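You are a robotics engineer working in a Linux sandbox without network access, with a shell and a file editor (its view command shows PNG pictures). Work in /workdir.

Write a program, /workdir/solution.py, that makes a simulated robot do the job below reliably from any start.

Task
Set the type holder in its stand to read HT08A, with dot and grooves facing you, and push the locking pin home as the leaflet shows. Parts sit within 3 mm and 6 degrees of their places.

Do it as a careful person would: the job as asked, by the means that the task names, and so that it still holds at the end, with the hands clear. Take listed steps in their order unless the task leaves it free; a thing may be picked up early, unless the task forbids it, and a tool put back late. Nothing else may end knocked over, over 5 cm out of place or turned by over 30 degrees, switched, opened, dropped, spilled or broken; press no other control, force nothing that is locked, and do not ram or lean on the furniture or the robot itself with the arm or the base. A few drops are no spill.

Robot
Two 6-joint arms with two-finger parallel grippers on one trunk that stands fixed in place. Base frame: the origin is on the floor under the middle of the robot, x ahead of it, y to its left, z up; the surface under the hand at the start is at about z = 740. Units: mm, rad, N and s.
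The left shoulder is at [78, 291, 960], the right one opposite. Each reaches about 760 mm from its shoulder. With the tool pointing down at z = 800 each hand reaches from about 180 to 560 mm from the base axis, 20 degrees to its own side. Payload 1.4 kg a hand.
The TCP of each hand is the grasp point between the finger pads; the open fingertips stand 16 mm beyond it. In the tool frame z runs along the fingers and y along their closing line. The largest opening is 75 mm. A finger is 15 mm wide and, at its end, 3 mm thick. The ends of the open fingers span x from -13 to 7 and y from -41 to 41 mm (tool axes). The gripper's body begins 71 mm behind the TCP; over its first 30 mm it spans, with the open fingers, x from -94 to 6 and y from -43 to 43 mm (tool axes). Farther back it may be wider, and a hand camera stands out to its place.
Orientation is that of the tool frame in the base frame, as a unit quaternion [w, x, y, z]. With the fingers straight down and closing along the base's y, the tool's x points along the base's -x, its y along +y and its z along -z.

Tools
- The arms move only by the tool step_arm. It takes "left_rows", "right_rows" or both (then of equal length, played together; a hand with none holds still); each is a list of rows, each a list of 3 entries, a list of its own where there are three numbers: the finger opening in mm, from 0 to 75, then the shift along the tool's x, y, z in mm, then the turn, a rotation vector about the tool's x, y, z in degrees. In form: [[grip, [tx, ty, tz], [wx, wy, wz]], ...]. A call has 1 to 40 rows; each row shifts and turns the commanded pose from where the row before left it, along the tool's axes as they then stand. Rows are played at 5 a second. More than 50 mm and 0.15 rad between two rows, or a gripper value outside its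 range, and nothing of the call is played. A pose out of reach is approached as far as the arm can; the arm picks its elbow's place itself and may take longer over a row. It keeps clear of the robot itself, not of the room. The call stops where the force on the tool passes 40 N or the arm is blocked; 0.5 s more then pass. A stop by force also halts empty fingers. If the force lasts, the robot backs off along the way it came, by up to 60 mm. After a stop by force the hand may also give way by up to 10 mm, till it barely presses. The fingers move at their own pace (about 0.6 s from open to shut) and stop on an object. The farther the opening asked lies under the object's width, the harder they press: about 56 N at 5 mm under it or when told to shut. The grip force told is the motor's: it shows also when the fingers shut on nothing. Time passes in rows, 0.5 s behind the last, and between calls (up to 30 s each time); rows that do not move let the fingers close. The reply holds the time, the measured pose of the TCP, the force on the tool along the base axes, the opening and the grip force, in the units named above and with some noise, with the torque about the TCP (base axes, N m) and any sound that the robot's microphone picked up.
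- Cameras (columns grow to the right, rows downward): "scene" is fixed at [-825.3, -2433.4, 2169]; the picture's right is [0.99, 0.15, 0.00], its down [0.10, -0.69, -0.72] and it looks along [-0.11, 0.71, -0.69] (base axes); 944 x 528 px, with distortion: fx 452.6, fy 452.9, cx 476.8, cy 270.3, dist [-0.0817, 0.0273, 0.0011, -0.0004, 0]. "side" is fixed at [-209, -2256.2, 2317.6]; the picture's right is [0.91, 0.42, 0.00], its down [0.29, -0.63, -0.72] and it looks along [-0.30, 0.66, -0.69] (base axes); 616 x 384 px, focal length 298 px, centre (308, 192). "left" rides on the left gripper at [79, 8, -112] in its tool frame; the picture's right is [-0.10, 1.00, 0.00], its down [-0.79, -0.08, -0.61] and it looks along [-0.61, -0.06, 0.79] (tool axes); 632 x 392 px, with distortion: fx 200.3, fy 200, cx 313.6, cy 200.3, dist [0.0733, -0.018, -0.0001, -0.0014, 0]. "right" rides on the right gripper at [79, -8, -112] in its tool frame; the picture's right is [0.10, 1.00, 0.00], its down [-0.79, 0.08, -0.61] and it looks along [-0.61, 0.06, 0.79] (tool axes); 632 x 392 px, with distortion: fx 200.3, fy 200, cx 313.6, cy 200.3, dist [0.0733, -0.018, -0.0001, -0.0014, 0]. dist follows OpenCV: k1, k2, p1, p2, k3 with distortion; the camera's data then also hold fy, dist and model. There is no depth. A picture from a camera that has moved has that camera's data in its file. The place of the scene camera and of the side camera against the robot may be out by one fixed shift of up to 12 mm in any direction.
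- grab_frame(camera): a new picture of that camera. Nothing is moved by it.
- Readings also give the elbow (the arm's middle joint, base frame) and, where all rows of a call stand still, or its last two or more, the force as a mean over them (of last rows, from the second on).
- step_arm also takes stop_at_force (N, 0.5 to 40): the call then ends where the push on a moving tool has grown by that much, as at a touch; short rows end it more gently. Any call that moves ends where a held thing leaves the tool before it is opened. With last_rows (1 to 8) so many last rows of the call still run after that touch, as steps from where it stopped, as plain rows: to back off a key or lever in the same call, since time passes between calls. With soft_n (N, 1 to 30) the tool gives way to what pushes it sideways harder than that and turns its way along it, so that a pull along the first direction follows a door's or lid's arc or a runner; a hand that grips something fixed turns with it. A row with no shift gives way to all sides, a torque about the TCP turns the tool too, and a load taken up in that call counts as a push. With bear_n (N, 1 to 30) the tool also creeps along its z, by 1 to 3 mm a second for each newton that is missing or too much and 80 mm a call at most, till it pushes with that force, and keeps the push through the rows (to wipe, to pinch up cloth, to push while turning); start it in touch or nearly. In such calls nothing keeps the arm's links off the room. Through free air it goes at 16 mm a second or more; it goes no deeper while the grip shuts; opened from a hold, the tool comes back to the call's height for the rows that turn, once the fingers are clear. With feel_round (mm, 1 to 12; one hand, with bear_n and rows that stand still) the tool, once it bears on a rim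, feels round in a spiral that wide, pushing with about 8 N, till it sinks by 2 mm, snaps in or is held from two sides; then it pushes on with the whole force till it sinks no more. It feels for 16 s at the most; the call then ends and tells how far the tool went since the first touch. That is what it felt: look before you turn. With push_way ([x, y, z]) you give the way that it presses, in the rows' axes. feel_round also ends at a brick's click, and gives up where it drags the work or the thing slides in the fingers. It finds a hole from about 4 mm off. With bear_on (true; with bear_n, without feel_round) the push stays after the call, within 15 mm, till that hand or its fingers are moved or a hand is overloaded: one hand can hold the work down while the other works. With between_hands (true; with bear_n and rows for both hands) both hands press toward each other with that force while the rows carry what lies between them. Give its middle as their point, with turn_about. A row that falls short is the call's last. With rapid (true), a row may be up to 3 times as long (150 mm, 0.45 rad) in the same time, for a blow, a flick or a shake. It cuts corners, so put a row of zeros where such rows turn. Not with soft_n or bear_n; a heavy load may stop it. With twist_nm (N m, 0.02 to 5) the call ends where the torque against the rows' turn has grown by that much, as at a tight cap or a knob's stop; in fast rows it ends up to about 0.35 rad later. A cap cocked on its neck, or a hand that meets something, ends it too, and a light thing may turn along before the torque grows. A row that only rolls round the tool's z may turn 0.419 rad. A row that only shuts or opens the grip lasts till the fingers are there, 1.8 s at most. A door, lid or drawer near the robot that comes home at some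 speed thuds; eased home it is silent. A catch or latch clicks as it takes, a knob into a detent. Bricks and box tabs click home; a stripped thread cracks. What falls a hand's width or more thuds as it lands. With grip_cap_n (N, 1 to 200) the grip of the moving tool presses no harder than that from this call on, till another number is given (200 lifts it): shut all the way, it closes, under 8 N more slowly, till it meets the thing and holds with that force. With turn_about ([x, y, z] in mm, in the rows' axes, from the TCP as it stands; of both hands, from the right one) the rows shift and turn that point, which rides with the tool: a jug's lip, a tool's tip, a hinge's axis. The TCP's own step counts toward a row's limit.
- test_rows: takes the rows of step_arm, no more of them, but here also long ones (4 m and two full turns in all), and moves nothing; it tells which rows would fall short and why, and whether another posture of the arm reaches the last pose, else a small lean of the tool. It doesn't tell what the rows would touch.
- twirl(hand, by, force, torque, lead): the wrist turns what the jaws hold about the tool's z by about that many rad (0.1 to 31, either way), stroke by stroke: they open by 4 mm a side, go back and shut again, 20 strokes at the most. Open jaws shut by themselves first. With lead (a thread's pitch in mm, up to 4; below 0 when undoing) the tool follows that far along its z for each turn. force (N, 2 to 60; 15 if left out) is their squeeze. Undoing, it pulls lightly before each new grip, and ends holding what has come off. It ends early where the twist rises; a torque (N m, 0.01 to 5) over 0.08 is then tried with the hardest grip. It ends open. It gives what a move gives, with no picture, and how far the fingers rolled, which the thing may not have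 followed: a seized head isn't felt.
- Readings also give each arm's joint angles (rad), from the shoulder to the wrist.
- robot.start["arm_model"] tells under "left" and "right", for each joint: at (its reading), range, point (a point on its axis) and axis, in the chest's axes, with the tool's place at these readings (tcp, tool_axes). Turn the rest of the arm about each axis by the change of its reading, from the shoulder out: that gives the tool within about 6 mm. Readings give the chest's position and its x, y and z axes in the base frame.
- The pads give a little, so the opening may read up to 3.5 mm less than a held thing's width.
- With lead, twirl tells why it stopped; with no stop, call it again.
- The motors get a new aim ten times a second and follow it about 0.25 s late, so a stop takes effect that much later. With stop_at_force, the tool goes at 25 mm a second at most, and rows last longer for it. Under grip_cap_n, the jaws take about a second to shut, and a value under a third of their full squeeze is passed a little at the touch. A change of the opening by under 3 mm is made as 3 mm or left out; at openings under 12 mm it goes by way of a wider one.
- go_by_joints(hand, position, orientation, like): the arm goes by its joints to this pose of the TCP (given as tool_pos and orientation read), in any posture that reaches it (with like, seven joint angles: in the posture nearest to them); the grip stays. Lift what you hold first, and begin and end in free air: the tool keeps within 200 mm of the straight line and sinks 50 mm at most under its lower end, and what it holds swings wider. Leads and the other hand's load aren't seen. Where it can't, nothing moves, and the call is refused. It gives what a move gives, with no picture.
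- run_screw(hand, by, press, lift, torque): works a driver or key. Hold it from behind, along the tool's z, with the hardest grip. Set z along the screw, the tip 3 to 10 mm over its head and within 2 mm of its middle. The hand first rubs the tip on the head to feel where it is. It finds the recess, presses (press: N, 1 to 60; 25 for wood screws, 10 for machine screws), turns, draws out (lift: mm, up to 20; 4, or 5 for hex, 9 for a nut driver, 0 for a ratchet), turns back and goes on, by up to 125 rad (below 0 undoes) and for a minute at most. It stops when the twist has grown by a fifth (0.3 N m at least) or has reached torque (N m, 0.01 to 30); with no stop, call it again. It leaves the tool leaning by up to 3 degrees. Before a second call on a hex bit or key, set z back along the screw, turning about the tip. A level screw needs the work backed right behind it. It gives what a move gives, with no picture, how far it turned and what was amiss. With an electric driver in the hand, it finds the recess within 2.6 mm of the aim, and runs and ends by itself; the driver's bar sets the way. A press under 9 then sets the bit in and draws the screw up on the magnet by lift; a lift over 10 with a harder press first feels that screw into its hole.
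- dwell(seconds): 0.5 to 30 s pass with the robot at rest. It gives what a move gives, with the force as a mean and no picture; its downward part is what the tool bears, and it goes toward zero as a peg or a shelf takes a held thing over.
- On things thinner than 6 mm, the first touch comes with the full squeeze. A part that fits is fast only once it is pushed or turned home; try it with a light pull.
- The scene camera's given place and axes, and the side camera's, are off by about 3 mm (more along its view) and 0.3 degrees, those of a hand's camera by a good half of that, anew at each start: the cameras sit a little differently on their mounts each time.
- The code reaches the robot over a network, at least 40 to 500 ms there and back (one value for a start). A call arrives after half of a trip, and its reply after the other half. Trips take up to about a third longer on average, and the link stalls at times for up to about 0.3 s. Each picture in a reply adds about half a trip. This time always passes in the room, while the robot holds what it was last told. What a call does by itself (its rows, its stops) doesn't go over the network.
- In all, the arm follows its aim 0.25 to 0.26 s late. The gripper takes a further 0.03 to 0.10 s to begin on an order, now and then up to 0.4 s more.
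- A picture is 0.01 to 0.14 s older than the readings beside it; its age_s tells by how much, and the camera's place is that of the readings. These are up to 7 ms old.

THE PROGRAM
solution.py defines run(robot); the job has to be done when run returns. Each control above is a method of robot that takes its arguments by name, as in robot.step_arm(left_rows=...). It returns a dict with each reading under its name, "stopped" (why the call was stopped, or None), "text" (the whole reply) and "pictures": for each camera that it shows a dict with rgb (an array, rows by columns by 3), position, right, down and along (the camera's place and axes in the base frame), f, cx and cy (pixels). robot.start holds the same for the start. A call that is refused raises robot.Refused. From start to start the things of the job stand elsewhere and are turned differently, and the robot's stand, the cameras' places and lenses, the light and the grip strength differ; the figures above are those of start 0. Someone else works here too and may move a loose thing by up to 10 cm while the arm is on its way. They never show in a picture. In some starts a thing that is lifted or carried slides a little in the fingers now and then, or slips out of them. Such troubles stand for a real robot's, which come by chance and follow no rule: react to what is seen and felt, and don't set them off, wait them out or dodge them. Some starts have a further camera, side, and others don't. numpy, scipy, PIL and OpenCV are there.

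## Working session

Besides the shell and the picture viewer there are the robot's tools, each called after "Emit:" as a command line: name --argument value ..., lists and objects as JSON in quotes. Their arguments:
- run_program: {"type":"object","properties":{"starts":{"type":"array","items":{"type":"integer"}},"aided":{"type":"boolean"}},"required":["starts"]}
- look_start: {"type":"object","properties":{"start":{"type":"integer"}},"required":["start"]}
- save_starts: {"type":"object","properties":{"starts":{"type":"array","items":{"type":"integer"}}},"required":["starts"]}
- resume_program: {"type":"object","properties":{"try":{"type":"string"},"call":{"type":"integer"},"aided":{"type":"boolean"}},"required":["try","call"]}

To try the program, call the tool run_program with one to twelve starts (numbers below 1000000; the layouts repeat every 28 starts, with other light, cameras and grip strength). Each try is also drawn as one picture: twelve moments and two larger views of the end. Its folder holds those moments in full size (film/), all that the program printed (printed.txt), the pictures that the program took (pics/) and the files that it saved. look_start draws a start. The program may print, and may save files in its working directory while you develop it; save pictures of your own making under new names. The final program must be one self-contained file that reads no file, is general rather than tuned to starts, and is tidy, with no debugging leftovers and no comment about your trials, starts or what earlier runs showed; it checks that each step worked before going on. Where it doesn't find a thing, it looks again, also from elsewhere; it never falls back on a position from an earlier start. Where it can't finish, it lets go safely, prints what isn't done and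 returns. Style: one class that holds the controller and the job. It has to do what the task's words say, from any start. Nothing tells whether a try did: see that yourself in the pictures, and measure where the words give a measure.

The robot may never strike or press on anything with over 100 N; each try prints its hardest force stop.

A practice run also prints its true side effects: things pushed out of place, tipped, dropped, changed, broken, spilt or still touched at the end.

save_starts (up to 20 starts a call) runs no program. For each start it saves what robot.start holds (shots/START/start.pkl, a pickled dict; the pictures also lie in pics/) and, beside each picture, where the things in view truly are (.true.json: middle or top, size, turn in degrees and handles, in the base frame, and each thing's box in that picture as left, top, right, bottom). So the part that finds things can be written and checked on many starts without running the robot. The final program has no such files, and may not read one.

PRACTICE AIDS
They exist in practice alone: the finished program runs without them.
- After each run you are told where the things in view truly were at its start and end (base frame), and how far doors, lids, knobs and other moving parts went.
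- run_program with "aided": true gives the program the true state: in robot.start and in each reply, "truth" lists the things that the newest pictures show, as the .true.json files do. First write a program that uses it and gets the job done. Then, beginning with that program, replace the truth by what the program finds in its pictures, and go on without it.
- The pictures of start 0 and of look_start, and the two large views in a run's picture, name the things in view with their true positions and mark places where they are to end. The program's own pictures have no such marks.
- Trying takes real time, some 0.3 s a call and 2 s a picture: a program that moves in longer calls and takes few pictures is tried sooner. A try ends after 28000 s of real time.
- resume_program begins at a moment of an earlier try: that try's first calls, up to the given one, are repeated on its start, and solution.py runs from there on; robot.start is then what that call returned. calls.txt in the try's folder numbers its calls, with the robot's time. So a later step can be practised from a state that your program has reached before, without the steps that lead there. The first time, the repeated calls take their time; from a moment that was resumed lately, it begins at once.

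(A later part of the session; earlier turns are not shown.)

```bash
cd /workdir && ls && wc -l src/*.py && cat src/g_hold.py && cat dev/todo.py
```

```text
L
S
dev
mont.py
pics
runs
shots
solution.py
src
start0
summ.py
   204 src/a_geom.py
   218 src/b_cam.py
   130 src/c_hand.py
   287 src/d_shape.py
   284 src/e_room.py
   161 src/f_read.py
    98 src/g_hold.py
   302 src/m_ctrl.py
   162 src/n_find.py
   113 src/p_plan.py
   398 src/q_job.py
  2357 total


# ---------------------------------------------------------------- ways to hold and seat the parts

PAD = 10.0  # from the TCP to the middle of a fingertip's pad
REGRASP = 5.0  # the cost of setting a part down to grip it anew
HAND_CORNERS = np.insert(hand_points(30)[0][ConvexHull(hand_points(30)[0]).vertices], 3, 1, axis=1)
PAD_POINTS = np.array([(x, 0, z) for z in range(14, -14, -2) for x in range(6, -34, -2)
                       if x > np.interp(-z, -FINGER[:, 0], FINGER[:, 1])], float)
SLIDES = (shift(*lattice(range(-12, 13, 2), [0], range(-14, 27, 2)).T)[:, None] @ shift(z=PAD) @ ry(range(-33, 34, 3))
          @ shift(z=-PAD)).reshape(-1, 4, 4)  # how a part may shift between the fingers


def grasps_on(box, turns, across, along, weight, centre):
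    """Tool poses that pinch a box along the y axis of each turn, and what each costs for a weak hold."""
    x, z, pitch = lattice(across, along, np.arange(-180, 180, 10)).T
    tools = (shift(*box.mean(axis=0)) @ turns[:, None] @ shift(x, 0, z) @ ry(pitch) @ shift(z=-PAD)).reshape(-1, 4, 4)
    touching = box_distance(apply(tools, PAD_POINTS), box[None]) < 0
    tools, touching = tools[touching.sum(axis=1) > 16], touching[touching.sum(axis=1) > 16]
    share = touching / touching.sum(axis=1, keepdims=True)
    middle = share @ PAD_POINTS
    patch = np.sum(share * norm(PAD_POINTS - middle[:, None]), axis=1)
    lever = norm((apply(inv(tools), [centre])[:, 0] - middle)[:, ::2])
    return tools, (10 + 0.15 * weight * lever) / patch + 0.1 * np.abs(middle[:, 0] + 2)


def equip(shape, width, weight, centre, sink, holds, rests):
    """Adds to a shape its grasps and its poses of rest on a table, with their costs.

    sink is how far the fingers go beyond a grasp to be sure of its depth."""
    shape.width, shape.weight, shape.centre, shape.sink = width, weight, np.array(centre, float), sink
    shape.reach = norm(shape.skin - centre).max()
    shape.grasps, shape.costs = map(np.concatenate, zip(*[grasps_on(*hold, weight, centre) for hold in holds]))
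    shape.rests = [(shift(z=-apply(turn, shape.skin)[:, 2].min()) @ turn @ shift(*-shape.centre * [1, 1, 0]), cost)
                   for turn, cost in rests]


equip(TYPE, 14.0, 0.6, (0, 0, 0), 1.0,
      [(TYPE.boxes[0], rz((0, 90, 180, 270)), (-3, 0, 3), (-10, 0, 6, 11, 15, 18))],
      [(rx(0), 0), (rx(90), 2), (rx(-90), 2), (ry(90), 2), (ry(-90), 2)])
equip(HOLDER, 27.0, 4.6, (0, 0, -21), 1.0,
      [(HOLDER.boxes[0], rz((0, 180)), (-30, -15, 0, 15, 30), (-5, 0, 4)),
       (HOLDER.boxes[0], rx((-90, 90)), (-36, -28, -20, 20, 28, 36), (-6, 0, 6))],
      [(rx(0), 0.5), (ry(90), 1), (ry(-90), 1)])
equip(PIN, 14.0, 0.4, (-12, 0, 0), 3.5,
      [(PIN.boxes[1], (rx((-20, 0, 20))[:, None] @ rz((0, 180))).reshape(-1, 4, 4), (-3, 0, 3), (0, 2, 4))],
      [(ry(-2.9), 0)])
PIN.costs += norm(PIN.grasps[:, 0, :3] + [np.cos(0.45), 0, np.sin(0.45)])


def holder_seats(stand):
    """Ways to seat a part: the hole's mouth (z outward), the part's foot, and how the foot is led in."""
    return [Record(hole=stand @ shift(z=SEAT), foot=shift(z=-HOLDER_HEIGHT), depth=39.0, least=39.0, cost=0.0,
                   low=SHANK_RADIUS * way, lean=13.0, rub=50.0, dip=1.0, keep=0.0, bias=4.0, hover=25.0, press=3.0, slide=4.0, push=8.0, hands=HANDS)
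            for way in (EX, -EY)]


def type_seats(holder, slot):
    return [Record(hole=holder @ shift((slot - 2) * SLOT_PITCH), foot=shift(z=-TYPE_HALF[2]), depth=SLOT_DEPTH,
                   least=8.0, cost=cost, low=np.array([7.0, back, 0]), lean=14.0, rub=50.0, dip=1.0, keep=0.0, bias=4.2, hover=33.0,
                   press=2.5, slide=5.0, push=4.0, hands=HANDS) for back, cost in ((7, 0.0), (-7, 0.3))]


def pin_seats(holder):
    return [Record(hole=holder @ shift(*PIN_HOLE) @ ry(90) @ rz(roll), foot=shift(-PIN_SHAFT) @ ry(90),
                   depth=90.0, least=90.0, cost=0.0, low=0 * EX, lean=0.0, rub=50.0, dip=1.0, bias=0.0, hover=22.0,
                   press=2.0, slide=0.0, push=12.0, hands=HANDS[1:]) for roll in (0, -20, 20)]


def seat_pose(seat, height, aside=0.0, lean=0.0):
    """The part's pose with its foot so far out of the hole, moved and leaning towards its low point."""
    way = unit(seat.low)
    return (seat.hole @ shift(*(seat.low + aside * way + height * EZ))
            @ frame(rotation(np.cross(EZ, way) * np.radians(lean))) @ shift(*-seat.low) @ inv(seat.foot))


def way_up(tools):
    """The steepest way up that the part between open fingers doesn't bar."""
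    return unit(EZ - tools[..., :3, 1] * tools[..., 2:3, 1])


def moved(M, by):
    return shift(*np.moveaxis(by, -1, 0)) @ M


def askew(tools, degrees):
    """Tool poses turned about the vertical through their pads; closing fingers turn a loose part along."""
    pads = shift(*np.moveaxis(tools[..., :3, 3] + PAD * tools[..., :3, 2], -1, 0))
    return pads @ rz(degrees) @ inv(pads) @ tools


def crowding(room):
    """The cost of having only so much room."""
    return np.where(room > 1, 6 / (1 + np.maximum(room, 1)), np.inf)


def title(name):
    return f"type {name}" if len(name) == 1 else name
import exp; exp.KEEP=True
X.lead_in=lambda *a: 1/0
j.advance('T')
```

```bash
cd /workdir && cat src/m_ctrl.py
```

```text
# ---------------------------------------------------------------- the robot and its job

ORDER = ("holder", *WORD, "pin")
PROBES = [(0, 0), (-3.5, 0), (3.5, 0), (-2, 3), (2, -3), (2, 3), (-2, -3), (-7, 0), (7, 0)]  # mm down and aside
STIFFNESS = np.array([300, 380, 340, 23, 27, 20.0])  # N m / rad
FRICTION = np.radians([0.06, 0.28, 0.14, 0.38, 0.40, 0.42])
BACKLASH = np.radians(0.1)
NUDGES = np.radians(0.7) * hadamard(8)[:, 1:7]  # small moves that leave each joint's play on a known side
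CRUISE = 825.0  # the lowest point of a hand and its load in travel
PARKED = {"left": leaning(290, 335, 950), "right": leaning(310, -370, 950)}
OUTLOOKS = leaning(0, 0, 0, *lattice(range(-180, 180, 20), range(-45, 31, 15), (-25, 0, 25)).T)
SPOKES = rz(np.arange(0, 360, 15))[:, :3, 0]
SIGHTS = unit([(0, 0, 1), (0, -0.4, 1), (0.7, -0.2, 1), (-0.7, -0.2, 1)])  # in a camera's frame
SURVEY = {"left": [(260, 290, 900, -10, 0, -30), (360, 320, 900, -80, -5, -15), (520, 290, 890, -100, -15, 10),
                   (540, 180, 900, -120, -5, 30), (350, 100, 910, -130, -30, 20), (490, 40, 890, -130, 10, 5),
                   (230, 70, 930, 0, 15, 20), (510, 30, 900, 70, -25, -25), (470, 340, 890, 80, 20, 10),
                   (280, 220, 900, 110, -25, 15), (270, 260, 950, 80, 5, -35)],
          "right": [(350, -200, 900, -90, -30, 15), (230, -10, 950, -20, 20, 25), (440, -220, 890, -80, 25, -5),
                    (420, 60, 900, -40, -25, 10), (280, -90, 900, 100, -25, -5), (520, 30, 900, 120, -20, -25),
                    (430, -210, 890, 100, 35, 5), (540, -130, 920, 130, 0, -30), (240, -210, 960, 90, 30, -5)]}


class Trouble(Exception):
    """A step that did not work."""


def other_hand(hand):
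    return HANDS[hand == "left"]


class TypeSetter:
    """Drives both arms and does the job."""

    def __init__(self, robot):
        self.robot = robot
        self.reply = robot.start
        self.things, self.fixed, self.parts, self.last_seen = [], [], {}, {}
        self.misses, self.failures = [], []
        self.stand = self.area = self.room = self.table = None
        self.surveys = 0
        self.arms = {hand: arm_geometry(robot.start["arm_model"][hand]) for hand in HANDS}
        for hand, arm in self.arms.items():
            picture = robot.start["pictures"][hand]
            tool = robot.start["arm_model"][hand]
            arm.aim = axes_frame(tool["tool_axes"], np.array(tool["tcp"]) + SHOULDER_Z * EZ)
            arm.mount = inv(arm.aim) @ camera_pose(picture)
            arm.lens = lens_of(picture)
            arm.q = arm.goal = solve_joints(arm, arm.aim)[0]
            arm.errors, arm.lag, arm.slack, arm.trim = USUAL_ERRORS, np.zeros(6), np.zeros(6), np.zeros(6)
            arm.grip, arm.hue, arm.held, arm.masks = 75.0, None, None, {}

    # ------------------------------------------------------------ readings

    def note(self, reply):
        self.reply = reply
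        for hand, arm in self.arms.items():
            q = solve_joints(arm, read_pose(reply, hand))[0]
            arm.q, arm.lag = q, np.clip(arm.lag + (q - arm.q) / BACKLASH, -1, 1)
            if arm.held:
                arm.held.pose = self.tool(hand) @ arm.held.grip
        return reply

    def frames(self, hand):
        """Where the links and the tool truly are."""
        arm = self.arms[hand]
        return base_error(arm) @ link_frames(arm, arm.q + joint_error(arm, gravity_load(link_frames(arm, arm.q)), arm.lag))

    def tool(self, hand):
        return self.frames(hand)[6]

    def motor_angles(self, hand, pose):
        """The joint readings at which the tool truly has this pose."""
        arm = self.arms[hand]
        q = solve_joints(arm, inv(base_error(arm)) @ pose)[0]
        return q - joint_error(arm, gravity_load(link_frames(arm, q)), arm.lag)

    def opening(self, hand):
        return self.reply[hand + "_width"]

    def holding(self, thing):
        return next((hand for hand in HANDS if self.arms[hand].held is thing), None)

    def clear_pixels(self, hand, view):
        """Where the robot itself is not in a camera's picture."""
        arm, other, width = self.arms[hand], other_hand(hand), round(self.opening(hand))
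        if width not in arm.masks:
            arm.masks[width] = own_hand_mask(arm.lens, true_mount(arm), width)
        return 1 - (arm.masks[width] | other_arm_mask(view, self.frames(other), self.opening(other)))

    def look(self, hand):
        arm = self.arms[hand]
        picture = self.robot.grab_frame(camera=hand)["pictures"][hand]
        q = solve_joints(arm, camera_pose(picture) @ inv(arm.mount))[0]
        view = Record(hand=hand, rgb=picture["rgb"], lens=arm.lens, q=q, lag=arm.lag, scatter=np.zeros(6),
                      load=gravity_load(link_frames(arm, q)))
        place_view(arm, view)
        view.clear = self.clear_pixels(hand, view)
        add_colours(view)
        add_edges(view)
        if arm.hue is not None:
            mark_table(view, arm.hue)
        view.reckoned = view.pose
        if self.table:
            align(view, self.table)
        return view

    # ------------------------------------------------------------ room to move

    def others(self, *apart):
        """The known things but these and those in the hands."""
        return [thing for thing in self.things if not self.holding(thing) and thing not in apart]

    def distance(self, P, apart=()):
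        """How far points are from the table, the trunk and all that stands on the table."""
        d = P[..., 2] - TALLEST if self.room is None else room_distance(self.room, P)
        near = P[..., 0] < 230
        d[near] = np.minimum(d[near], box_distance(P[near], TRUNK))
        low = P[..., 2] < TALLEST + 50
        P, gap = P[low], d[low]
        for thing in self.others(*apart):
            near = np.sum((P - thing.pose[:3, 3]) ** 2, axis=1) < (thing.shape.radius + 30) ** 2
            gap[near] = np.minimum(gap[near], box_distance(apply(inv(thing.pose), P[near]), thing.shape.boxes))
        d[low] = gap
        return d

    def body(self, hand, poses, opening, load):
        """Points of the hand, its load and the forearm at each tool pose, and the room to allow round each."""
        points, room = hand_points(round(self.opening(hand) if opening is None else opening))
        if load is not None:
            points, room = np.vstack([points, load]), np.r_[room, np.zeros(len(load))]
        beads, radii = arm_beads(link_frames(self.arms[hand], solve_joints(self.arms[hand], poses)[0]))
        return np.concatenate([apply(poses, points), beads[:, 5:]], axis=1), np.r_[room, radii[5:]]

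    def clearance(self, hand, poses, opening=None, load=None, apart=()):
        """The room that an arm has at each tool pose; load holds points that ride in the tool."""
        bodies = (self.body(hand, some, opening, load) for some in np.array_split(poses, len(poses) // 200 + 1))
        guard = np.min(box_distance(apply(poses, GUARD_BALLS[:, :3]), GUARD_BOX) - GUARD_BALLS[:, 3], axis=1)
        return np.minimum(np.concatenate([np.min(self.distance(P, apart) - room, axis=1) for P, room in bodies]), guard)

    def arm_gap(self, hand, poses):
        """The room between the arms with one of them at each tool pose."""
        other = other_hand(hand)
        P, room = self.body(hand, np.asarray(poses), None, self.load(hand))
        some = (np.arange(len(room)) % 5 == 0) | (room > 10)
        P, frames = P[:, some], self.frames(other)
        centres, sizes = arm_beads(frames)
        gap = np.minimum(box_distance(apply(inv(frames[6]), P), HAND_OUTLINE),
                         np.min(norm(P[:, :, None] - centres) - sizes, axis=2) - 20)
        held = self.arms[other].held
        if held:
            gap = np.minimum(gap, box_distance(apply(inv(held.pose), P), held.shape.boxes))
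        return np.min(gap - room[some], axis=1) - 10

    def freedom(self, hand, poses):
        return np.minimum(self.clearance(hand, poses, load=self.load(hand)), self.arm_gap(hand, poses))

    def load(self, hand):
        held = self.arms[hand].held
        return None if held is None else apply(held.grip, held.shape.skin)

    def joint_line(self, hand, A, B, stride=32.0):
        """Tool poses from A to B with all joints moving evenly."""
        arm = self.arms[hand]
        a, b = solve_joints(arm, np.array([A, B]))[0]
        poses = tool_pose(arm, np.linspace(a, b, 21))
        pace = max(norm(np.diff(poses[:, :3, 3], axis=0)).max() / stride,
                   angle_between(poses[1:], poses[:-1]).max() / (stride * 0.19))
        return list(tool_pose(arm, np.linspace(a, b, int(20 * pace) + 2)[1:]))

    def route(self, hand, goal):
        """Stops on a free way to the goal, or None."""
        start = self.tool(hand)
        ends = np.array([start, goal])
        least = np.minimum(self.freedom(hand, ends) - 1.5, 15)
        tried = {}

        def free(A, B):
            key = A.tobytes() + B.tobytes()
            if key not in tried:
                poses = np.array(self.joint_line(hand, A, B, 14.0))
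                gone = norm(poses[:, None, :3, 3] - ends[:, :3, 3])
                need = np.minimum((least + 0.15 * gone).min(axis=1), 15)
                tried[key] = np.all(self.freedom(hand, poses) >= need)
            return tried[key]

        def above(M):
            inward = unit((self.arms[hand].links[0] - M[:3, 3]) * [1, 1, 0])
            poses = [moved(M, up * EZ + back * inward) for up in (35, 70, 110, 160) for back in (0, 45, -45)]
            return [M] + [pose for pose in poses if solve_joints(self.arms[hand], pose)[1] > 0.05]

        side = 1 if hand == "left" else -1
        hubs = [[]] + [[leaning(x, side * y, 960, -20 * side, 15)] for x, y in ((380, 220), (330, 330), (400, 80))]
        ways = [[start, A, *hub, B, goal] for hub in hubs for A in above(start) for B in above(goal)]
        ways.sort(key=lambda way: norm(np.diff(np.array(way)[:, :3, 3], axis=0)).sum() + 200 * len(way))
        for way in ways:
            if free(*way[:2]) and free(*way[-2:]) and all(free(A, B) for A, B in zip(way[1:-2], way[2:-1])):
                return way
        return None

    # ------------------------------------------------------------ motion

    def rows(self, hand, aims):
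        """The rows that take the arm's aim through these poses, and where they leave it."""
        arm, rows = self.arms[hand], []
        end = arm.aim
        for aim in aims:
            count = int(max(norm(aim[:3, 3] - end[:3, 3]) / 45, angle_between(aim, end) / 8)) + 1
            for pose in between(end, aim, count):
                step = inv(end) @ pose
                move, turn = step[:3, 3].round(1), np.degrees(rotation_vector(step)).round(1)
                rows.append([float(arm.grip), move.tolist(), turn.tolist()])
                end = end @ frame(rotation(np.radians(turn)), move)
        return rows, end

    def play(self, hand, aims):
        arm = self.arms[hand]
        rows, arm.aim = self.rows(hand, aims)
        for first in range(0, len(rows), 40):
            reply = self.note(self.robot.step_arm(**{hand + "_rows": rows[first:first + 40]}))
            if reply["stopped"] or "out of reach" in reply["text"]:
                arm.aim = read_pose(reply, hand)
                arm.slack, arm.trim = np.zeros(6), np.zeros(6)
                raise Trouble(f"the {hand} arm stopped short: {reply['stopped'] or 'out of reach'}")

    def follow(self, hand, poses, force=np.zeros(3), at=np.zeros(3), hold=2):
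        """Moves through poses, with leads for friction, the load and a force (one, or one per pose) at a tool point."""
        arm, aims = self.arms[hand], []
        weight = arm.held.shape.weight if arm.held else 0.0
        for pose, push in zip(poses, np.broadcast_to(force, (len(poses), 3))):
            goal, margin = solve_joints(arm, pose)
            if margin < -0.3:
                raise Trouble(f"a place is out of the {hand} arm's reach")
            arm.slack, arm.goal = np.clip(arm.slack + 2 * (goal - arm.goal), -FRICTION, FRICTION), goal
            q = self.motor_angles(hand, pose)
            frames = link_frames(arm, q)
            torque = (push @ jacobian(frames, apply(frames[6], at))[:3]
                      + weight * jacobian(frames, apply(frames[6], 15 * EZ))[2]) / 1000
            aims.append(tool_pose(arm, q + arm.slack + arm.trim + torque / STIFFNESS))
        self.play(hand, aims + aims[-1:] * hold)

    def straight(self, hand, pose, stride=12.0, **options):
        start = self.tool(hand)
        count = int(max(norm(pose[:3, 3] - start[:3, 3]), angle_between(start, pose) / 0.3) / stride) + 1
        self.follow(hand, between(start, pose, count), **options)

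    def settle(self, hand, pose, within=0.9):
        arm = self.arms[hand]
        for _ in range(5):
            tool = self.tool(hand)
            if norm(tool[:3, 3] - pose[:3, 3]) < within and angle_between(tool, pose) < 0.6 * within:
                break
            short = self.motor_angles(hand, pose) - arm.q
            arm.slack = np.clip(arm.slack + 1.5 * short, -FRICTION, FRICTION)
            arm.trim = arm.trim + 0.5 * short
            self.follow(hand, [pose], hold=1)

    def travel(self, hand, goal):
        """Goes by a free way, if there is one."""
        way = self.route(hand, goal) if self.arm_gap(hand, [goal])[0] > 0 else None
        if not way:
            return False
        poses = [pose for A, B in zip(way, way[1:]) if A is way[0] or not np.allclose(A, B)
                 for pose in self.joint_line(hand, A, B)]
        if self.arm_gap(hand, poses).min() < 50:
            aims = [tool_pose(self.arms[hand], self.motor_angles(hand, pose)) for pose in poses]
            if "would meet" in self.robot.test_rows(**{hand + "_rows": self.rows(hand, aims)[0][:40]})["text"]:
                return False
        self.follow(hand, poses, hold=3)
        return True

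    def give_way(self, hand, poses):
        """Takes the other arm away if it is near these poses."""
        if self.arm_gap(hand, poses).min() < 30:
            self.park(other_hand(hand))

    def move(self, hand, goal, further=()):
        self.give_way(hand, [goal, *further])
        if not self.travel(hand, goal):
            self.park(other_hand(hand))
            if not self.travel(hand, goal):
                raise Trouble(f"no free way for the {hand} arm")

    def park(self, hand):
        if norm(self.tool(hand)[:3, 3] - PARKED[hand][:3, 3]) > 30 and not self.travel(hand, PARKED[hand]):
            raise Trouble(f"no free way back for the {hand} arm")

    def raised(self, hand, tool, way=EZ):
        """The tool's pose drawn up to the height of travel, or as near to it as the arm reaches."""
        lowest = self.body(hand, tool[None], None, self.load(hand))[0][..., 2].min()
        poses = moved(tool, np.outer(np.linspace(0, max(CRUISE - lowest, 10) / way[2], 12), way))
        return poses[np.flatnonzero(np.r_[solve_joints(self.arms[hand], poses[1:])[1] < 0.03, True])[0]]

    def rise(self, hand):
        tool = self.tool(hand)
        high = self.raised(hand, tool, EZ if self.arms[hand].held else way_up(tool))
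        self.follow(hand, [twisted(tool, twist_between(tool, high) * share) for share in np.linspace(0.2, 1, 9) ** 2])

    def set_grip(self, hand, opening):
        self.arms[hand].grip = opening
        self.play(hand, [self.arms[hand].aim])
```

```bash
cd /workdir && cat src/p_plan.py
```

```text
    # ------------------------------------------------------------ planning

    def effort(self, hand, tools, lift=35):
        """A quick guess of how awkward it is to come down to each tool pose; inf where it can't be done."""
        tilt = np.degrees(np.arccos(np.clip(-tools[:, 2, 2], -1, 1)))
        costs, some = np.full(len(tools), np.inf), np.flatnonzero(tilt < 62)
        some = some[(np.min(tools[some, 2] @ HAND_CORNERS.T, axis=1) > TABLE + 1)
                    & (np.max(tools[some, 1] @ HAND_CORNERS.T, axis=1) < self.room.wall - 12)]
        margin = solve_joints(self.arms[hand], np.array([tools[some], shift(z=lift) @ tools[some]]))[1].min(axis=0)
        costs[some] = np.where(margin > 0.08, (tilt[some] / 35) ** 2 + 0.1 / np.maximum(margin, 0.08), np.inf)
        failures = sum((norm(tools[:, :3, 3] - failed[:3, 3]) < 15) & (angle_between(tools, failed) < 25)
                       for side, failed in self.failures if side == hand)
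        return costs + 2.0 * failures

    def access(self, hand, thing, pose, grasps, skew=0):
        """The cost of each grasp of a thing at a pose, and the opening to come with."""
        tools = askew(pose @ grasps, skew)
        costs, openings = self.effort(hand, tools), np.zeros(len(grasps))
        some = np.flatnonzero(np.isfinite(costs))
        tools, best = tools[some], np.full(len(some), np.inf)
        for play, cost in ((16, 0), (8, 1.5)):
            opening, trying = round(thing.shape.width + play + 0.7 * abs(skew)), np.flatnonzero(best > cost + 1)
            way = moved(tools[trying], np.array([0, 12, 30])[:, None, None] * way_up(tools[trying])).reshape(-1, 4, 4)
            room = self.clearance(hand, way, opening, apart=[thing])
            if thing.shape is HOLDER:
                room[box_distance(apply(inv(pose) @ way, hand_points(opening)[0][::3]), HOLDER.boxes).min(axis=1) < 3] = 0
            cost = cost + crowding(room.reshape(3, -1).min(axis=0))
            openings[some[trying[cost < best[trying]]]] = opening
            best[trying] = np.minimum(best[trying], cost)
        costs[some] += best
        return costs, openings

    def seating(self, hand, thing, seat, grasps):
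        """The cost of seating a part with each grasp."""
        if hand not in seat.hands:
            return np.full(len(grasps), np.inf)
        stages = [seat_pose(seat, seat.hover, 0, seat.lean), seat_pose(seat, -1, 0, seat.lean),
                  seat_pose(seat, -seat.least), seat_pose(seat, -seat.depth)]
        costs = seat.cost + np.max([self.effort(hand, stage @ grasps, 0) for stage in stages[:3]], axis=0)
        some = np.flatnonzero(np.isfinite(costs))
        room = [self.clearance(hand, stage @ grasps[some], thing.shape.width + 4, apart=[thing]) for stage in stages]
        costs[some] += crowding(np.min(room[:3], axis=0) + bool(self.holding(thing))) + 1.0 * (room[3] < 1.5)
        return costs

    def table_room(self, P, thing):
        """How far the spots under points are from the table's rim and from all that stands on it but the thing."""
        return at_voxels(self.room.table[..., None], P) * self.distance(P * [1, 1, 0] + (TABLE + 7) * EZ, [thing])

    def open_places(self, thing):
        """Frames on open parts of the table, and the cost of taking a part to each."""
        spots, radii = lattice(range(240, 600, 20), range(-200, 400, 20), [TABLE]), np.arange(0, 105, 8)
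        free = np.all(self.table_room(spots[:, None, None] + radii[:, None, None] * SPOKES, thing) > 6, axis=2)
        free = radii[np.cumprod(free, axis=1).sum(axis=1) - 1] * free[:, 0]
        to_stand = norm(spots - self.stand.pose[:3, 3])
        costs = (120 / (free + 1.0) + norm(spots - thing.pose[:3, 3]) / 400 + to_stand / 600
                 + 9 * (free < min(thing.shape.reach, 30) + 10) + 9 * (to_stand < 110))
        places = distinct(shift(*spots.T), -costs, 10, np.zeros((1, 3)), 60)
        return places, costs[cKDTree(spots).query(places[:, :3, 3])[1]]

    def resting_places(self, thing):
        """Poses in which a part could stand on open parts of the table, and their costs."""
        rests = [(place @ rz(yaw) @ rest, near + cost * (1 if thing.sure else 5))
                 for place, near in zip(*self.open_places(thing)) if near < 9
                 for rest, cost in thing.shape.rests for yaw in range(0, 360, 45)]
        poses, costs = np.array([pose for pose, _ in rests]).reshape(-1, 4, 4), np.array([cost for _, cost in rests])
        P = apply(poses, thing.shape.skin[::4])
        fits = np.all(self.table_room(P[:, :, None] + 14 * SPOKES[::4], thing) > 6, axis=(1, 2))
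        return poses[fits], costs[fits]

    def plan(self, thing, seats, only, skew):
        """The next carry of a part: to its "seat", else to a "rest" where it can be gripped anew. None if there is no way."""
        grasps, weak, bearer = thing.shape.grasps, thing.shape.costs, self.holding(thing)
        if bearer:
            grasps, weak = np.concatenate([grasps, [inv(thing.grip)]]), np.r_[weak, np.inf]
            start, openings = np.full((2, 2, len(grasps)), np.inf)
            start[HANDS.index(bearer), -1] = 0
        else:
            start, openings = np.swapaxes([self.access(hand, thing, thing.pose, grasps, skew) for hand in HANDS], 0, 1)
            start += weak + abs(skew) / 8
        if not np.isfinite(start).any():
            return None

        def carry(costs, **goal):
            side, k = np.unravel_index(costs.argmin(), costs.shape)[-2:]
            return Record(hand=HANDS[side], grasp=grasps[k], opening=openings[side, k], skew=skew, cost=costs.min(), **goal)

        direct, finish = None, np.inf
        if seats:
            ways = np.array([[self.seating(hand, thing, seat, grasps) for hand in HANDS] for seat in seats])
            finish, k = ways.min(axis=0), np.min(start + ways, axis=(1, 2)).argmin()
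            if only != "rest" and np.isfinite(start + ways[k]).any():
                direct = carry(start + ways[k], seat=seats[k])
            if only == "seat" or direct and direct.cost < finish.min() + REGRASP:
                return direct
        rests, prices = self.resting_places(thing)
        efforts = np.array([[self.effort(hand, rest @ grasps) for hand in HANDS] for rest in rests]) + crowding(16)
        checked = []
        while len(rests) and len(checked) < 16:
            onward, worth = finish, prices
            for _ in range(3 if seats else 0):
                worth = prices + REGRASP + np.min(efforts + weak + onward, axis=(1, 2))
                onward = np.minimum(finish, np.min(efforts + worth[:, None, None], axis=0))
            costs = np.min(start + efforts, axis=(1, 2)) + worth
            costs[checked] -= 0.3 * len(checked)
            k = costs.argmin()
            if not costs[k] < (direct.cost if direct else np.inf):
                break
            if k in checked:
                return carry(start + efforts[k] + worth[k], seat=None, rest=rests[k])
            efforts[k] = [self.access(hand, thing, rests[k], grasps)[0] for hand in HANDS]
            checked.append(k)
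        return direct
```

```bash
cd /workdir && cat src/q_job.py
```

```text
    # ------------------------------------------------------------ handling

    def check_place(self, hand, thing, reach):
        """Makes sure from the hand's camera that a part still lies about where it was; gives its pose by the arm's reckoning."""
        view, before = self.look(hand), thing.pose
        refit(thing, [view], spread((2, 2, 0.4), (0.4, 0.4, 3)), across_view(view, before[:3, 3], reach) * [1, 1, 0],
              self.others(thing), reaches=(3, 2, 1.5, 1.5), wobble=0.2)
        if thing.samples < 25:
            thing.pose = before
        elif thing.agreement < 0.33 or norm(thing.pose[:3, 3] - before[:3, 3]) > reach + 2:
            thing.pose = before
            self.lose(thing)
            raise Trouble(f"the {title(thing.name)} is not where it was")
        return view.reckoned @ inv(view.pose) @ thing.pose

    def grasp(self, thing, step):
        hand, arm = step.hand, self.arms[step.hand]
        tool = askew(thing.pose @ step.grasp, step.skew)
        way = way_up(tool)
        self.move(hand, self.raised(hand, tool, way), [tool])
        tool = askew(self.check_place(hand, thing, 9) @ step.grasp, step.skew)
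        arm.grip = step.opening
        self.straight(hand, moved(tool, 28 * way), 14)
        tool = askew(self.check_place(hand, thing, 4) @ step.grasp, step.skew)
        self.straight(hand, moved(tool, 3 * way), 6)
        self.settle(hand, moved(tool, 3 * way))
        self.straight(hand, moved(tool, -thing.shape.sink * way), 2)
        self.set_grip(hand, 0)
        arm.held, thing.grip, thing.lifted = thing, inv(step.grasp), True
        self.check_hold(hand)

    def check_hold(self, hand):
        thing = self.arms[hand].held
        if not -3.5 < self.opening(hand) - thing.shape.width < 1.5:
            self.arms[hand].held = None
            self.lose(thing)
            raise Trouble(f"the {title(thing.name)} is not in the grip")

    def lose(self, thing):
        if self.parts.get(thing.name) is thing or thing.lifted:
            self.last_seen[thing.name if thing.sure else None] = thing.pose[:3, 3]
        self.forget(thing)

    def two_views(self, hand, points, axis, anchored):
        """This hand's picture, and so many from the other hand that the points show from two sides of an axis."""
        held, views, eyes = [arm.held for arm in self.arms.values() if arm.held], [], []
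        for k in range(3):
            across = unit(np.cross(axis, eyes[-1] if eyes else EZ))
            view = self.look_at(other_hand(hand), points, lambda sights: np.abs(sights @ across)) if k else self.look(hand)
            if view is None:
                break
            view.trusted = not anchored or anchor(view, self.fixed, self.others(*self.fixed) + held)
            views.append(view)
            if view.trusted and in_sight(view, np.array(points), ()).any():
                eyes.append(unit(view.pose[:3, 3] - np.mean(points, axis=0)))
            if len(eyes) == 2:
                break
        return views

    def measure_grip(self, hand, points, axis, anchored, again=False):
        """Finds how the part sits in the hand; gives its pose in the tool as the arm reckons it."""
        thing = self.arms[hand].held
        self.check_hold(hand)
        views, others, shape = self.two_views(hand, points, axis, anchored), self.others(), detailed(thing)
        tool, blind = views[0].pose @ inv(true_mount(self.arms[hand])), not views[0].trusted and len(views) > 2
        views = views[blind:]

        def fitted(pose, move, turn, *rounds):
            seen = sighting(shape, pose)
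            for reaches in rounds:
                refit(seen, views, spread(3 if blind else move, turn, tool), others=others, reaches=reaches,
                      wobble=0.3 if anchored else 0.8)
            return seen

        slid = SLIDES @ thing.grip
        slid = tool @ slid[box_distance(apply(inv(slid), [PAD * EZ])[:, 0], shape.boxes) < 7]
        poses = distinct(slid, edge_score(shape.sketch, slid, fit_for(shape, views), 1), 10, shape.boxes[0], 5)
        fits = [fitted(pose, (3, 0.7, 3), (0.7, 4, 0.7), (4, 3, 2, 2, 1.5), (2, 1.5, 1.5))
                for pose in [tool @ thing.grip, *poses]]
        if again:
            fits[0] = fitted(tool @ thing.grip, (1, 0.5, 1), (0.5, 1, 0.5), (2, 2, 1.5, 1.5))
        best = max(fits, key=lambda fit: fit.agreement + (0.16 if again else 0.05) * (fit is fits[0]))
        thing.pose, thing.agreement = best.pose, best.agreement
        thing.grip = inv(tool) @ best.pose
        return inv(self.tool(hand)) @ best.pose

    def let_go(self, hand):
        arm = self.arms[hand]
        thing, arm.held = arm.held, None
        self.set_grip(hand, thing.shape.width + 9)
        self.rise(hand)
        self.set_grip(hand, 75)

    def set_down(self, hand, thing, rest):
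        self.move(hand, self.raised(hand, rest @ inv(thing.grip)), [rest @ inv(thing.grip)])
        self.check_hold(hand)
        self.straight(hand, shift(z=25) @ rest @ inv(thing.grip), 12)
        tool = rest @ inv(self.measure_grip(hand, [apply(thing.pose, thing.shape.centre) - 10 * EZ], EZ, False))
        if not self.access(hand, thing, rest, inv(thing.grip)[None])[0][0] < np.inf:
            return self.rise(hand)
        self.straight(hand, shift(z=3) @ tool, 6)
        self.settle(hand, shift(z=3) @ tool)
        self.follow(hand, between(shift(z=3) @ tool, shift(z=-1) @ tool, 4),
                    np.outer(np.arange(4) > 1, -thing.shape.weight * EZ))
        self.let_go(hand)
        thing.pose = rest

    def lay_down(self, hand):
        """Lays what a hand holds on an open place, however it sits in the grip."""
        thing, load = self.arms[hand].held, self.load(hand)
        places, prices = self.open_places(thing)
        tools = (places[:, None] @ OUTLOOKS).reshape(-1, 4, 4)
        tools = shift(z=TABLE + 2 - apply(tools, np.vstack([HAND_CORNERS[:, :3], load]))[..., 2].min(axis=1)) @ tools
        heights = apply(tools @ thing.grip, [thing.shape.centre])[:, 0, 2]
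        costs = self.effort(hand, tools) + heights / 3 + np.repeat(prices, len(OUTLOOKS))
        some = np.argsort(costs)[:300]
        tool = tools[some[np.argmin(costs[some] + crowding(self.clearance(hand, tools[some], load=load)))]]
        with self.risking(hand, tool):
            self.move(hand, self.raised(hand, tool), [tool])
            self.straight(hand, tool, 5)
            self.let_go(hand)
        self.lose(thing)

    def lead_in(self, hand, thing, seat, grip):
        """Leans the part into the hole's mouth, rubs it to the far wall, sets it upright and lowers it.

        Gives whether it went in."""
        def tool(height, aside=0.0, lean=0.0):
            return seat_pose(seat, height, aside, lean) @ inv(grip)

        def lead(*stops):
            """A stop holds the rows to it, height, aside, lean, press, sideways force and that force's turn."""
            rows = np.vstack([np.linspace(a[1:], b[1:], b[0] + 1)[1:] for a, b in zip(stops, stops[1:])])
            forces = rows[:, 4:5] * (rz(rows[:, 5])[:, :3, :3] @ unit(seat.low)) - np.outer(rows[:, 3], EZ)
            self.follow(hand, [tool(*row[:3]) for row in rows], forces @ seat.hole[:3, :3].T, apply(grip @ seat.foot, seat.low))
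            return apply(inv(seat.hole) @ self.tool(hand) @ grip @ seat.foot, seat.low) - seat.low

        arm, bias, lean, press, slide = self.arms[hand], -seat.bias, seat.lean, seat.press, seat.slide
        self.straight(hand, tool(3, bias, lean), 2)
        self.settle(hand, tool(3, bias, lean), 0.7)
        rim = lead((0, 3, bias, lean, 0, 0, 0), (4, -2, bias, lean, press, 0, 0), (1, -2, bias, lean, press, 0, 0))[2] - seat.dip
        arm.goal = solve_joints(arm, tool(rim, bias, lean))[0]
        rubbing = [(3, rim, 0, lean, seat.keep, slide, turn) for turn in (0, seat.rub, -seat.rub, seat.rub, -seat.rub, 0)]
        upright, entered = (8, rim - 3, 0, 0, press, slide / 2, 0), (3, -11, 0, 0, press, slide / 4, 0)
        lead((0, rim, bias, lean, seat.keep, 0, 0), *rubbing)
        at = lead(rubbing[-1], upright)
        if at[2] > -2 or norm(at[:2]) > 7 or lead(upright, entered)[2] > -6.5:
            return False
        depths = np.linspace(seat.least, seat.depth, 9)
        room = self.clearance(hand, np.array([seat_pose(seat, -depth) for depth in depths]) @ inv(thing.grip))
        depth = depths[np.flatnonzero(np.r_[room[1:] < 1.5, True])[0]]
        push = seat.push if depth == seat.depth else press
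        lead(entered, (int(depth / 4), -depth, 0, 0, press, 0, 0), (3, -depth, 0, 0, push, 0, 0))
        return True

    def find_bore(self, hand, seat, grip):
        """Pokes round the bore's mouth with the pin's tip; gives whether it went in."""
        for down, aside in PROBES:
            outside, inside = (seat.hole @ shift(down, aside, height) @ inv(grip @ seat.foot) for height in (5, -19))
            self.straight(hand, outside, 6)
            self.settle(hand, outside)
            self.straight(hand, inside, 3, hold=3)
            if (inv(seat.hole) @ self.tool(hand) @ grip @ seat.foot)[2, 3] < -11:
                return True
            self.straight(hand, outside, 6)
        return False

    def drive(self, hand, seat, grip):
        """Pushes the pin along the bore, harder where it sticks and firmly at the end."""
        start, way = self.tool(hand), -seat.hole[:3, 2]
        length = seat.depth + 2 + (inv(seat.hole) @ start @ grip @ seat.foot)[2, 3]
        stops, push = [0.0], 0
        while push < seat.push:
            gone = (self.tool(hand)[:3, 3] - start[:3, 3]) @ way
            if gone < stops[-1] - 4 or stops[-1] >= length:
                stops, push = stops[-1:], push + 4
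            else:
                stops, push = spaced(stops[-1], min(max(gone, stops[-1]) + 16, length), 4)[1:], 0
            self.follow(hand, moved(start, np.outer(stops, way)), push * way, grip[:3, 3])

    def insert(self, hand, thing, seat):
        axis, mouth, grip = seat.hole[:3, 2], seat.hole[:3, 3], thing.grip

        def tool(height, aside=0.0, lean=seat.lean):
            return seat_pose(seat, height, aside, lean) @ inv(grip)

        self.move(hand, self.raised(hand, tool(seat.hover, 2)), [tool(0), tool(-seat.least, 0, 0)])
        for height, aside in ((seat.hover, 2), (6, -seat.bias / 2)):
            self.check_hold(hand)
            self.straight(hand, tool(height, aside), 8)
            grip = self.measure_grip(hand, [mouth + 2 * axis, apply(thing.pose @ seat.foot, -EZ)], axis, True,
                                     height < seat.hover)
            if not self.seating(hand, thing, seat, inv(thing.grip)[None])[0] < np.inf:
                return self.rise(hand)
        self.give_way(hand, [tool(0), tool(-seat.least - 30, 0, 0), shift(z=50) @ tool(-seat.least, 0, 0)])
        entered = False
        try:
            entered = self.find_bore(hand, seat, grip) if thing.shape is PIN else self.lead_in(hand, thing, seat, grip)
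        finally:
            if not entered:
                self.straight(hand, tool(seat.hover), 6)
        if not entered:
            self.misses.append((thing.name, seat.index))
            raise Trouble(f"the {title(thing.name)} didn't go in")
        self.finish(hand, thing, seat, grip)

    def finish(self, hand, thing, seat, grip):
        """Takes a part that has entered its seat home, lets go of it and checks it."""
        try:
            if thing.shape is PIN:
                self.drive(hand, seat, grip)
        finally:
            self.follow(hand, [self.tool(hand)], -thing.shape.weight * EZ)
            self.let_go(hand)
        self.check_seat(thing, seat, [self.look(hand)])

    def check_seat(self, thing, seat, views):
        """Measures from the front how far a part stands out of its seat. If it is home, it counts as fixed."""
        axis, home, others = seat.hole[:3, 2], seat_pose(seat, -seat.depth), self.others(thing)
        thing.pose = home
        for side in (0, -0.6, 0.6):
            front = self.look_from([seat.hole[:3, 3] + 8 * axis], unit(self.stand.pose[:3, :3] @ [side, -1, 0.7]))
            views = views + [front] * bool(front)
            seen = [view for view in views if anchor(view, self.fixed, self.others(*self.fixed))]
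            thing.pose = home
            refit(thing, seen, spread((0.7, 0.7, 4), 1.2, seat.hole), np.outer(np.arange(-1, seat.depth + 3, 0.7), axis),
                  others, reaches=(2, 2, 1.5, 1.5), wobble=0.3)
            proud = (thing.pose[:3, 3] - home[:3, 3]) @ axis
            if thing.agreement > 0.36 and proud < 1.5:
                break
        if thing.agreement < 0.36:
            self.lose(thing)
            raise Trouble(f"the {title(thing.name)} isn't seen in its place")
        if thing.shape is TYPE:
            read = sighting(TYPE, thing.pose)
            read_type(read, sum(read_view(view, thing.pose, others) for view in seen), others)
            if read.sure and (read.name != thing.name or angle_between(read.pose, home) > 45):
                self.forget(thing)
                self.things.append(read)
                self.enrol(read)
                raise Trouble(f"the slot for {thing.name} reads wrong")
        if proud > 1.8:
            raise Trouble(f"the {title(thing.name)} isn't home")
        self.fixed.append(thing)

    # ------------------------------------------------------------ the job

    def seats(self, name):
        seats = holder_seats(self.stand.pose)
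        if name != "holder":
            holder = self.parts["holder"].pose if self.done("holder") else seat_pose(seats[0], -seats[0].depth)
            seats = pin_seats(holder) if name == "pin" else type_seats(holder, WORD.index(name))
        for index, seat in enumerate(seats):
            seat.index, seat.cost = index, seat.cost + self.misses.count((name, index))
        return seats

    def best_plan(self, thing, seats, only):
        """The plan for a part; one with a skew grip if there is none, or if grips have failed here."""
        step, bearer = self.plan(thing, seats, only, 0), self.holding(thing)
        failures = sum(norm(tool[:3, 3] - thing.pose[:3, 3]) < thing.shape.reach + 15 for _, tool in self.failures)
        if bearer or only == "seat" or step and failures < 2:
            return step
        steps = [step] + [self.plan(thing, seats, only, skew) for skew in (20, -20, 40, -40)]
        return min(filter(None, steps), key=lambda step: step.cost, default=None)

    def carry(self, thing, seats, only=None):
        """One carry of a part: to its seat or to an open place, as the plan has it. Gives whether there was a way."""
        step = self.best_plan(thing, seats, only)
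        if step is None and self.holding(thing):
            self.lay_down(self.holding(thing))
            return True
        step = step or seats and only != "seat" and self.best_plan(thing, (), "rest")
        if step:
            self.perform(thing, step, only == "seat")
        return bool(step)

    def perform(self, thing, step, entered):
        if not self.holding(thing):
            with self.risking(step.hand, askew(thing.pose @ step.grasp, step.skew)):
                self.grasp(thing, step)
                if entered:
                    return self.finish(step.hand, thing, step.seat, thing.grip)
                self.rise(step.hand)
                self.check_hold(step.hand)
        if step.seat:
            with self.risking(step.hand, seat_pose(step.seat, -step.seat.least) @ step.grasp):
                self.insert(step.hand, thing, step.seat)
        else:
            with self.risking(step.hand, step.rest @ step.grasp):
                self.set_down(step.hand, thing, step.rest)

    @contextmanager
    def risking(self, hand, tool):
        """If a step fails, later plans shun its tool pose."""
        self.failures.append((hand, tool))
        yield
        self.failures.pop()

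    def put_aside(self, thing):
        return self.carry(thing, self.seats(thing.name) if thing.sure and thing.name in ORDER else (), "rest")

    def make_room(self, part, boxes, pose, gap):
        """Puts aside the nearest other loose part of the job within a gap of some boxes; gives whether there was one."""
        things = [thing for thing in self.others(part, *self.fixed) if thing.name in ORDER]
        gaps = [box_distance(apply(inv(pose) @ thing.pose, thing.shape.skin), boxes).min() for thing in things]
        return any(self.put_aside(things[i]) for i in np.argsort(gaps) if gaps[i] < gap)

    def done(self, name):
        return self.parts.get(name) in self.fixed

    def unread(self):
        return [thing for thing in self.things if thing.shape is TYPE and self.parts.get(thing.name) is not thing]

    def find(self, name):
        """One more effort to find a part: where it was last seen, among unread types, or all over the table."""
        shape = {"holder": HOLDER, "pin": PIN}.get(name, TYPE)
        unread = self.unread() if shape is TYPE else []
        fresh = [thing for thing in unread if not thing.inspected]
        loose = [thing for thing in unread if thing.pose[2, 3] < TABLE + 19 or set(LETTERS) - set(WORD) <= set(self.parts)]
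        if name in self.last_seen or None in self.last_seen:
            point = self.last_seen.pop(name if name in self.last_seen else None)
            near = norm(VOXELS[:, :2] - point[:2]).reshape(GRID)[..., 0] < 190
            self.search(shape, self.look_round(point), self.area & near)
        elif fresh:
            self.inspect(max(fresh, key=merit))
        elif loose:
            thing = max(loose, key=merit)
            thing.inspected = False
            self.carry(thing, self.seats(name), "rest")
        else:
            self.surveys += 1
            self.search(shape, self.survey(20 * (-1) ** self.surveys), self.area)

    def advance(self, name):
        """The next thing to be done for a part."""
        thing, seats = self.parts.get(name), self.seats(name)
        for arm in self.arms.values():
            if arm.held:
                return self.carry(thing, seats) if arm.held is thing else self.put_aside(arm.held)
        if thing is None:
            return self.find(name)
        if not thing.sure and not self.inspect(thing):
            if self.parts.get(name) is not thing:
                return None
            only = "rest"
        else:
            boxes, gap = (HOLDER.hiding, 38) if name == "holder" else (thing.shape.boxes, 8)
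            if self.make_room(thing, boxes, seat_pose(seats[0], -seats[0].depth), gap):
                return None
            foot = (inv(seats[0].hole) @ thing.pose @ seats[0].foot)[:3, 3]
            only = "seat" if name == "pin" and norm(foot[:2]) < 6 and foot[2] < 0 else None
        if not self.carry(thing, seats, only) and not self.make_room(thing, thing.shape.boxes, thing.pose, 90):
            self.lose(thing)
            raise Trouble(f"no way to grip the {title(name)}")

    def recover(self):
        """Brings both hands up clear, open unless they still hold a part."""
        for hand, arm in self.arms.items():
            try:
                if arm.held:
                    self.check_hold(hand)
                    self.rise(hand)
            except Trouble as trouble:
                print(trouble)
            if not arm.held and arm.grip < 75:
                self.set_grip(hand, max(arm.grip, 24, self.opening(hand) + 9))
                self.rise(hand)
                self.set_grip(hand, 75)

    def attempt(self, action, *arguments):
        """Does an action; after a mishap it tells of it and gets the hands clear."""
        try:
            return action(*arguments)
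        except (Trouble, self.robot.Refused, ValueError, IndexError) as mishap:
            print(mishap)
            if action != self.recover:
                self.attempt(self.recover)

    def work(self):
        self.attempt(self.take_stock)
        for name in ORDER if self.room else ():
            for _ in range(30):
                if not self.done(name):
                    self.attempt(self.advance, name)
            if not self.done(name):
                break
        for hand, arm in self.arms.items():
            for _ in range(2):
                if arm.held:
                    self.attempt(self.put_aside, arm.held)
            self.attempt(self.park, hand)
        missing = [title(name) for name in ORDER if not self.done(name)]
        print("Not in place: " + ", ".join(missing) if missing else f"The holder reads {WORD} and is locked.")


def run(robot):
    TypeSetter(robot).work()
```

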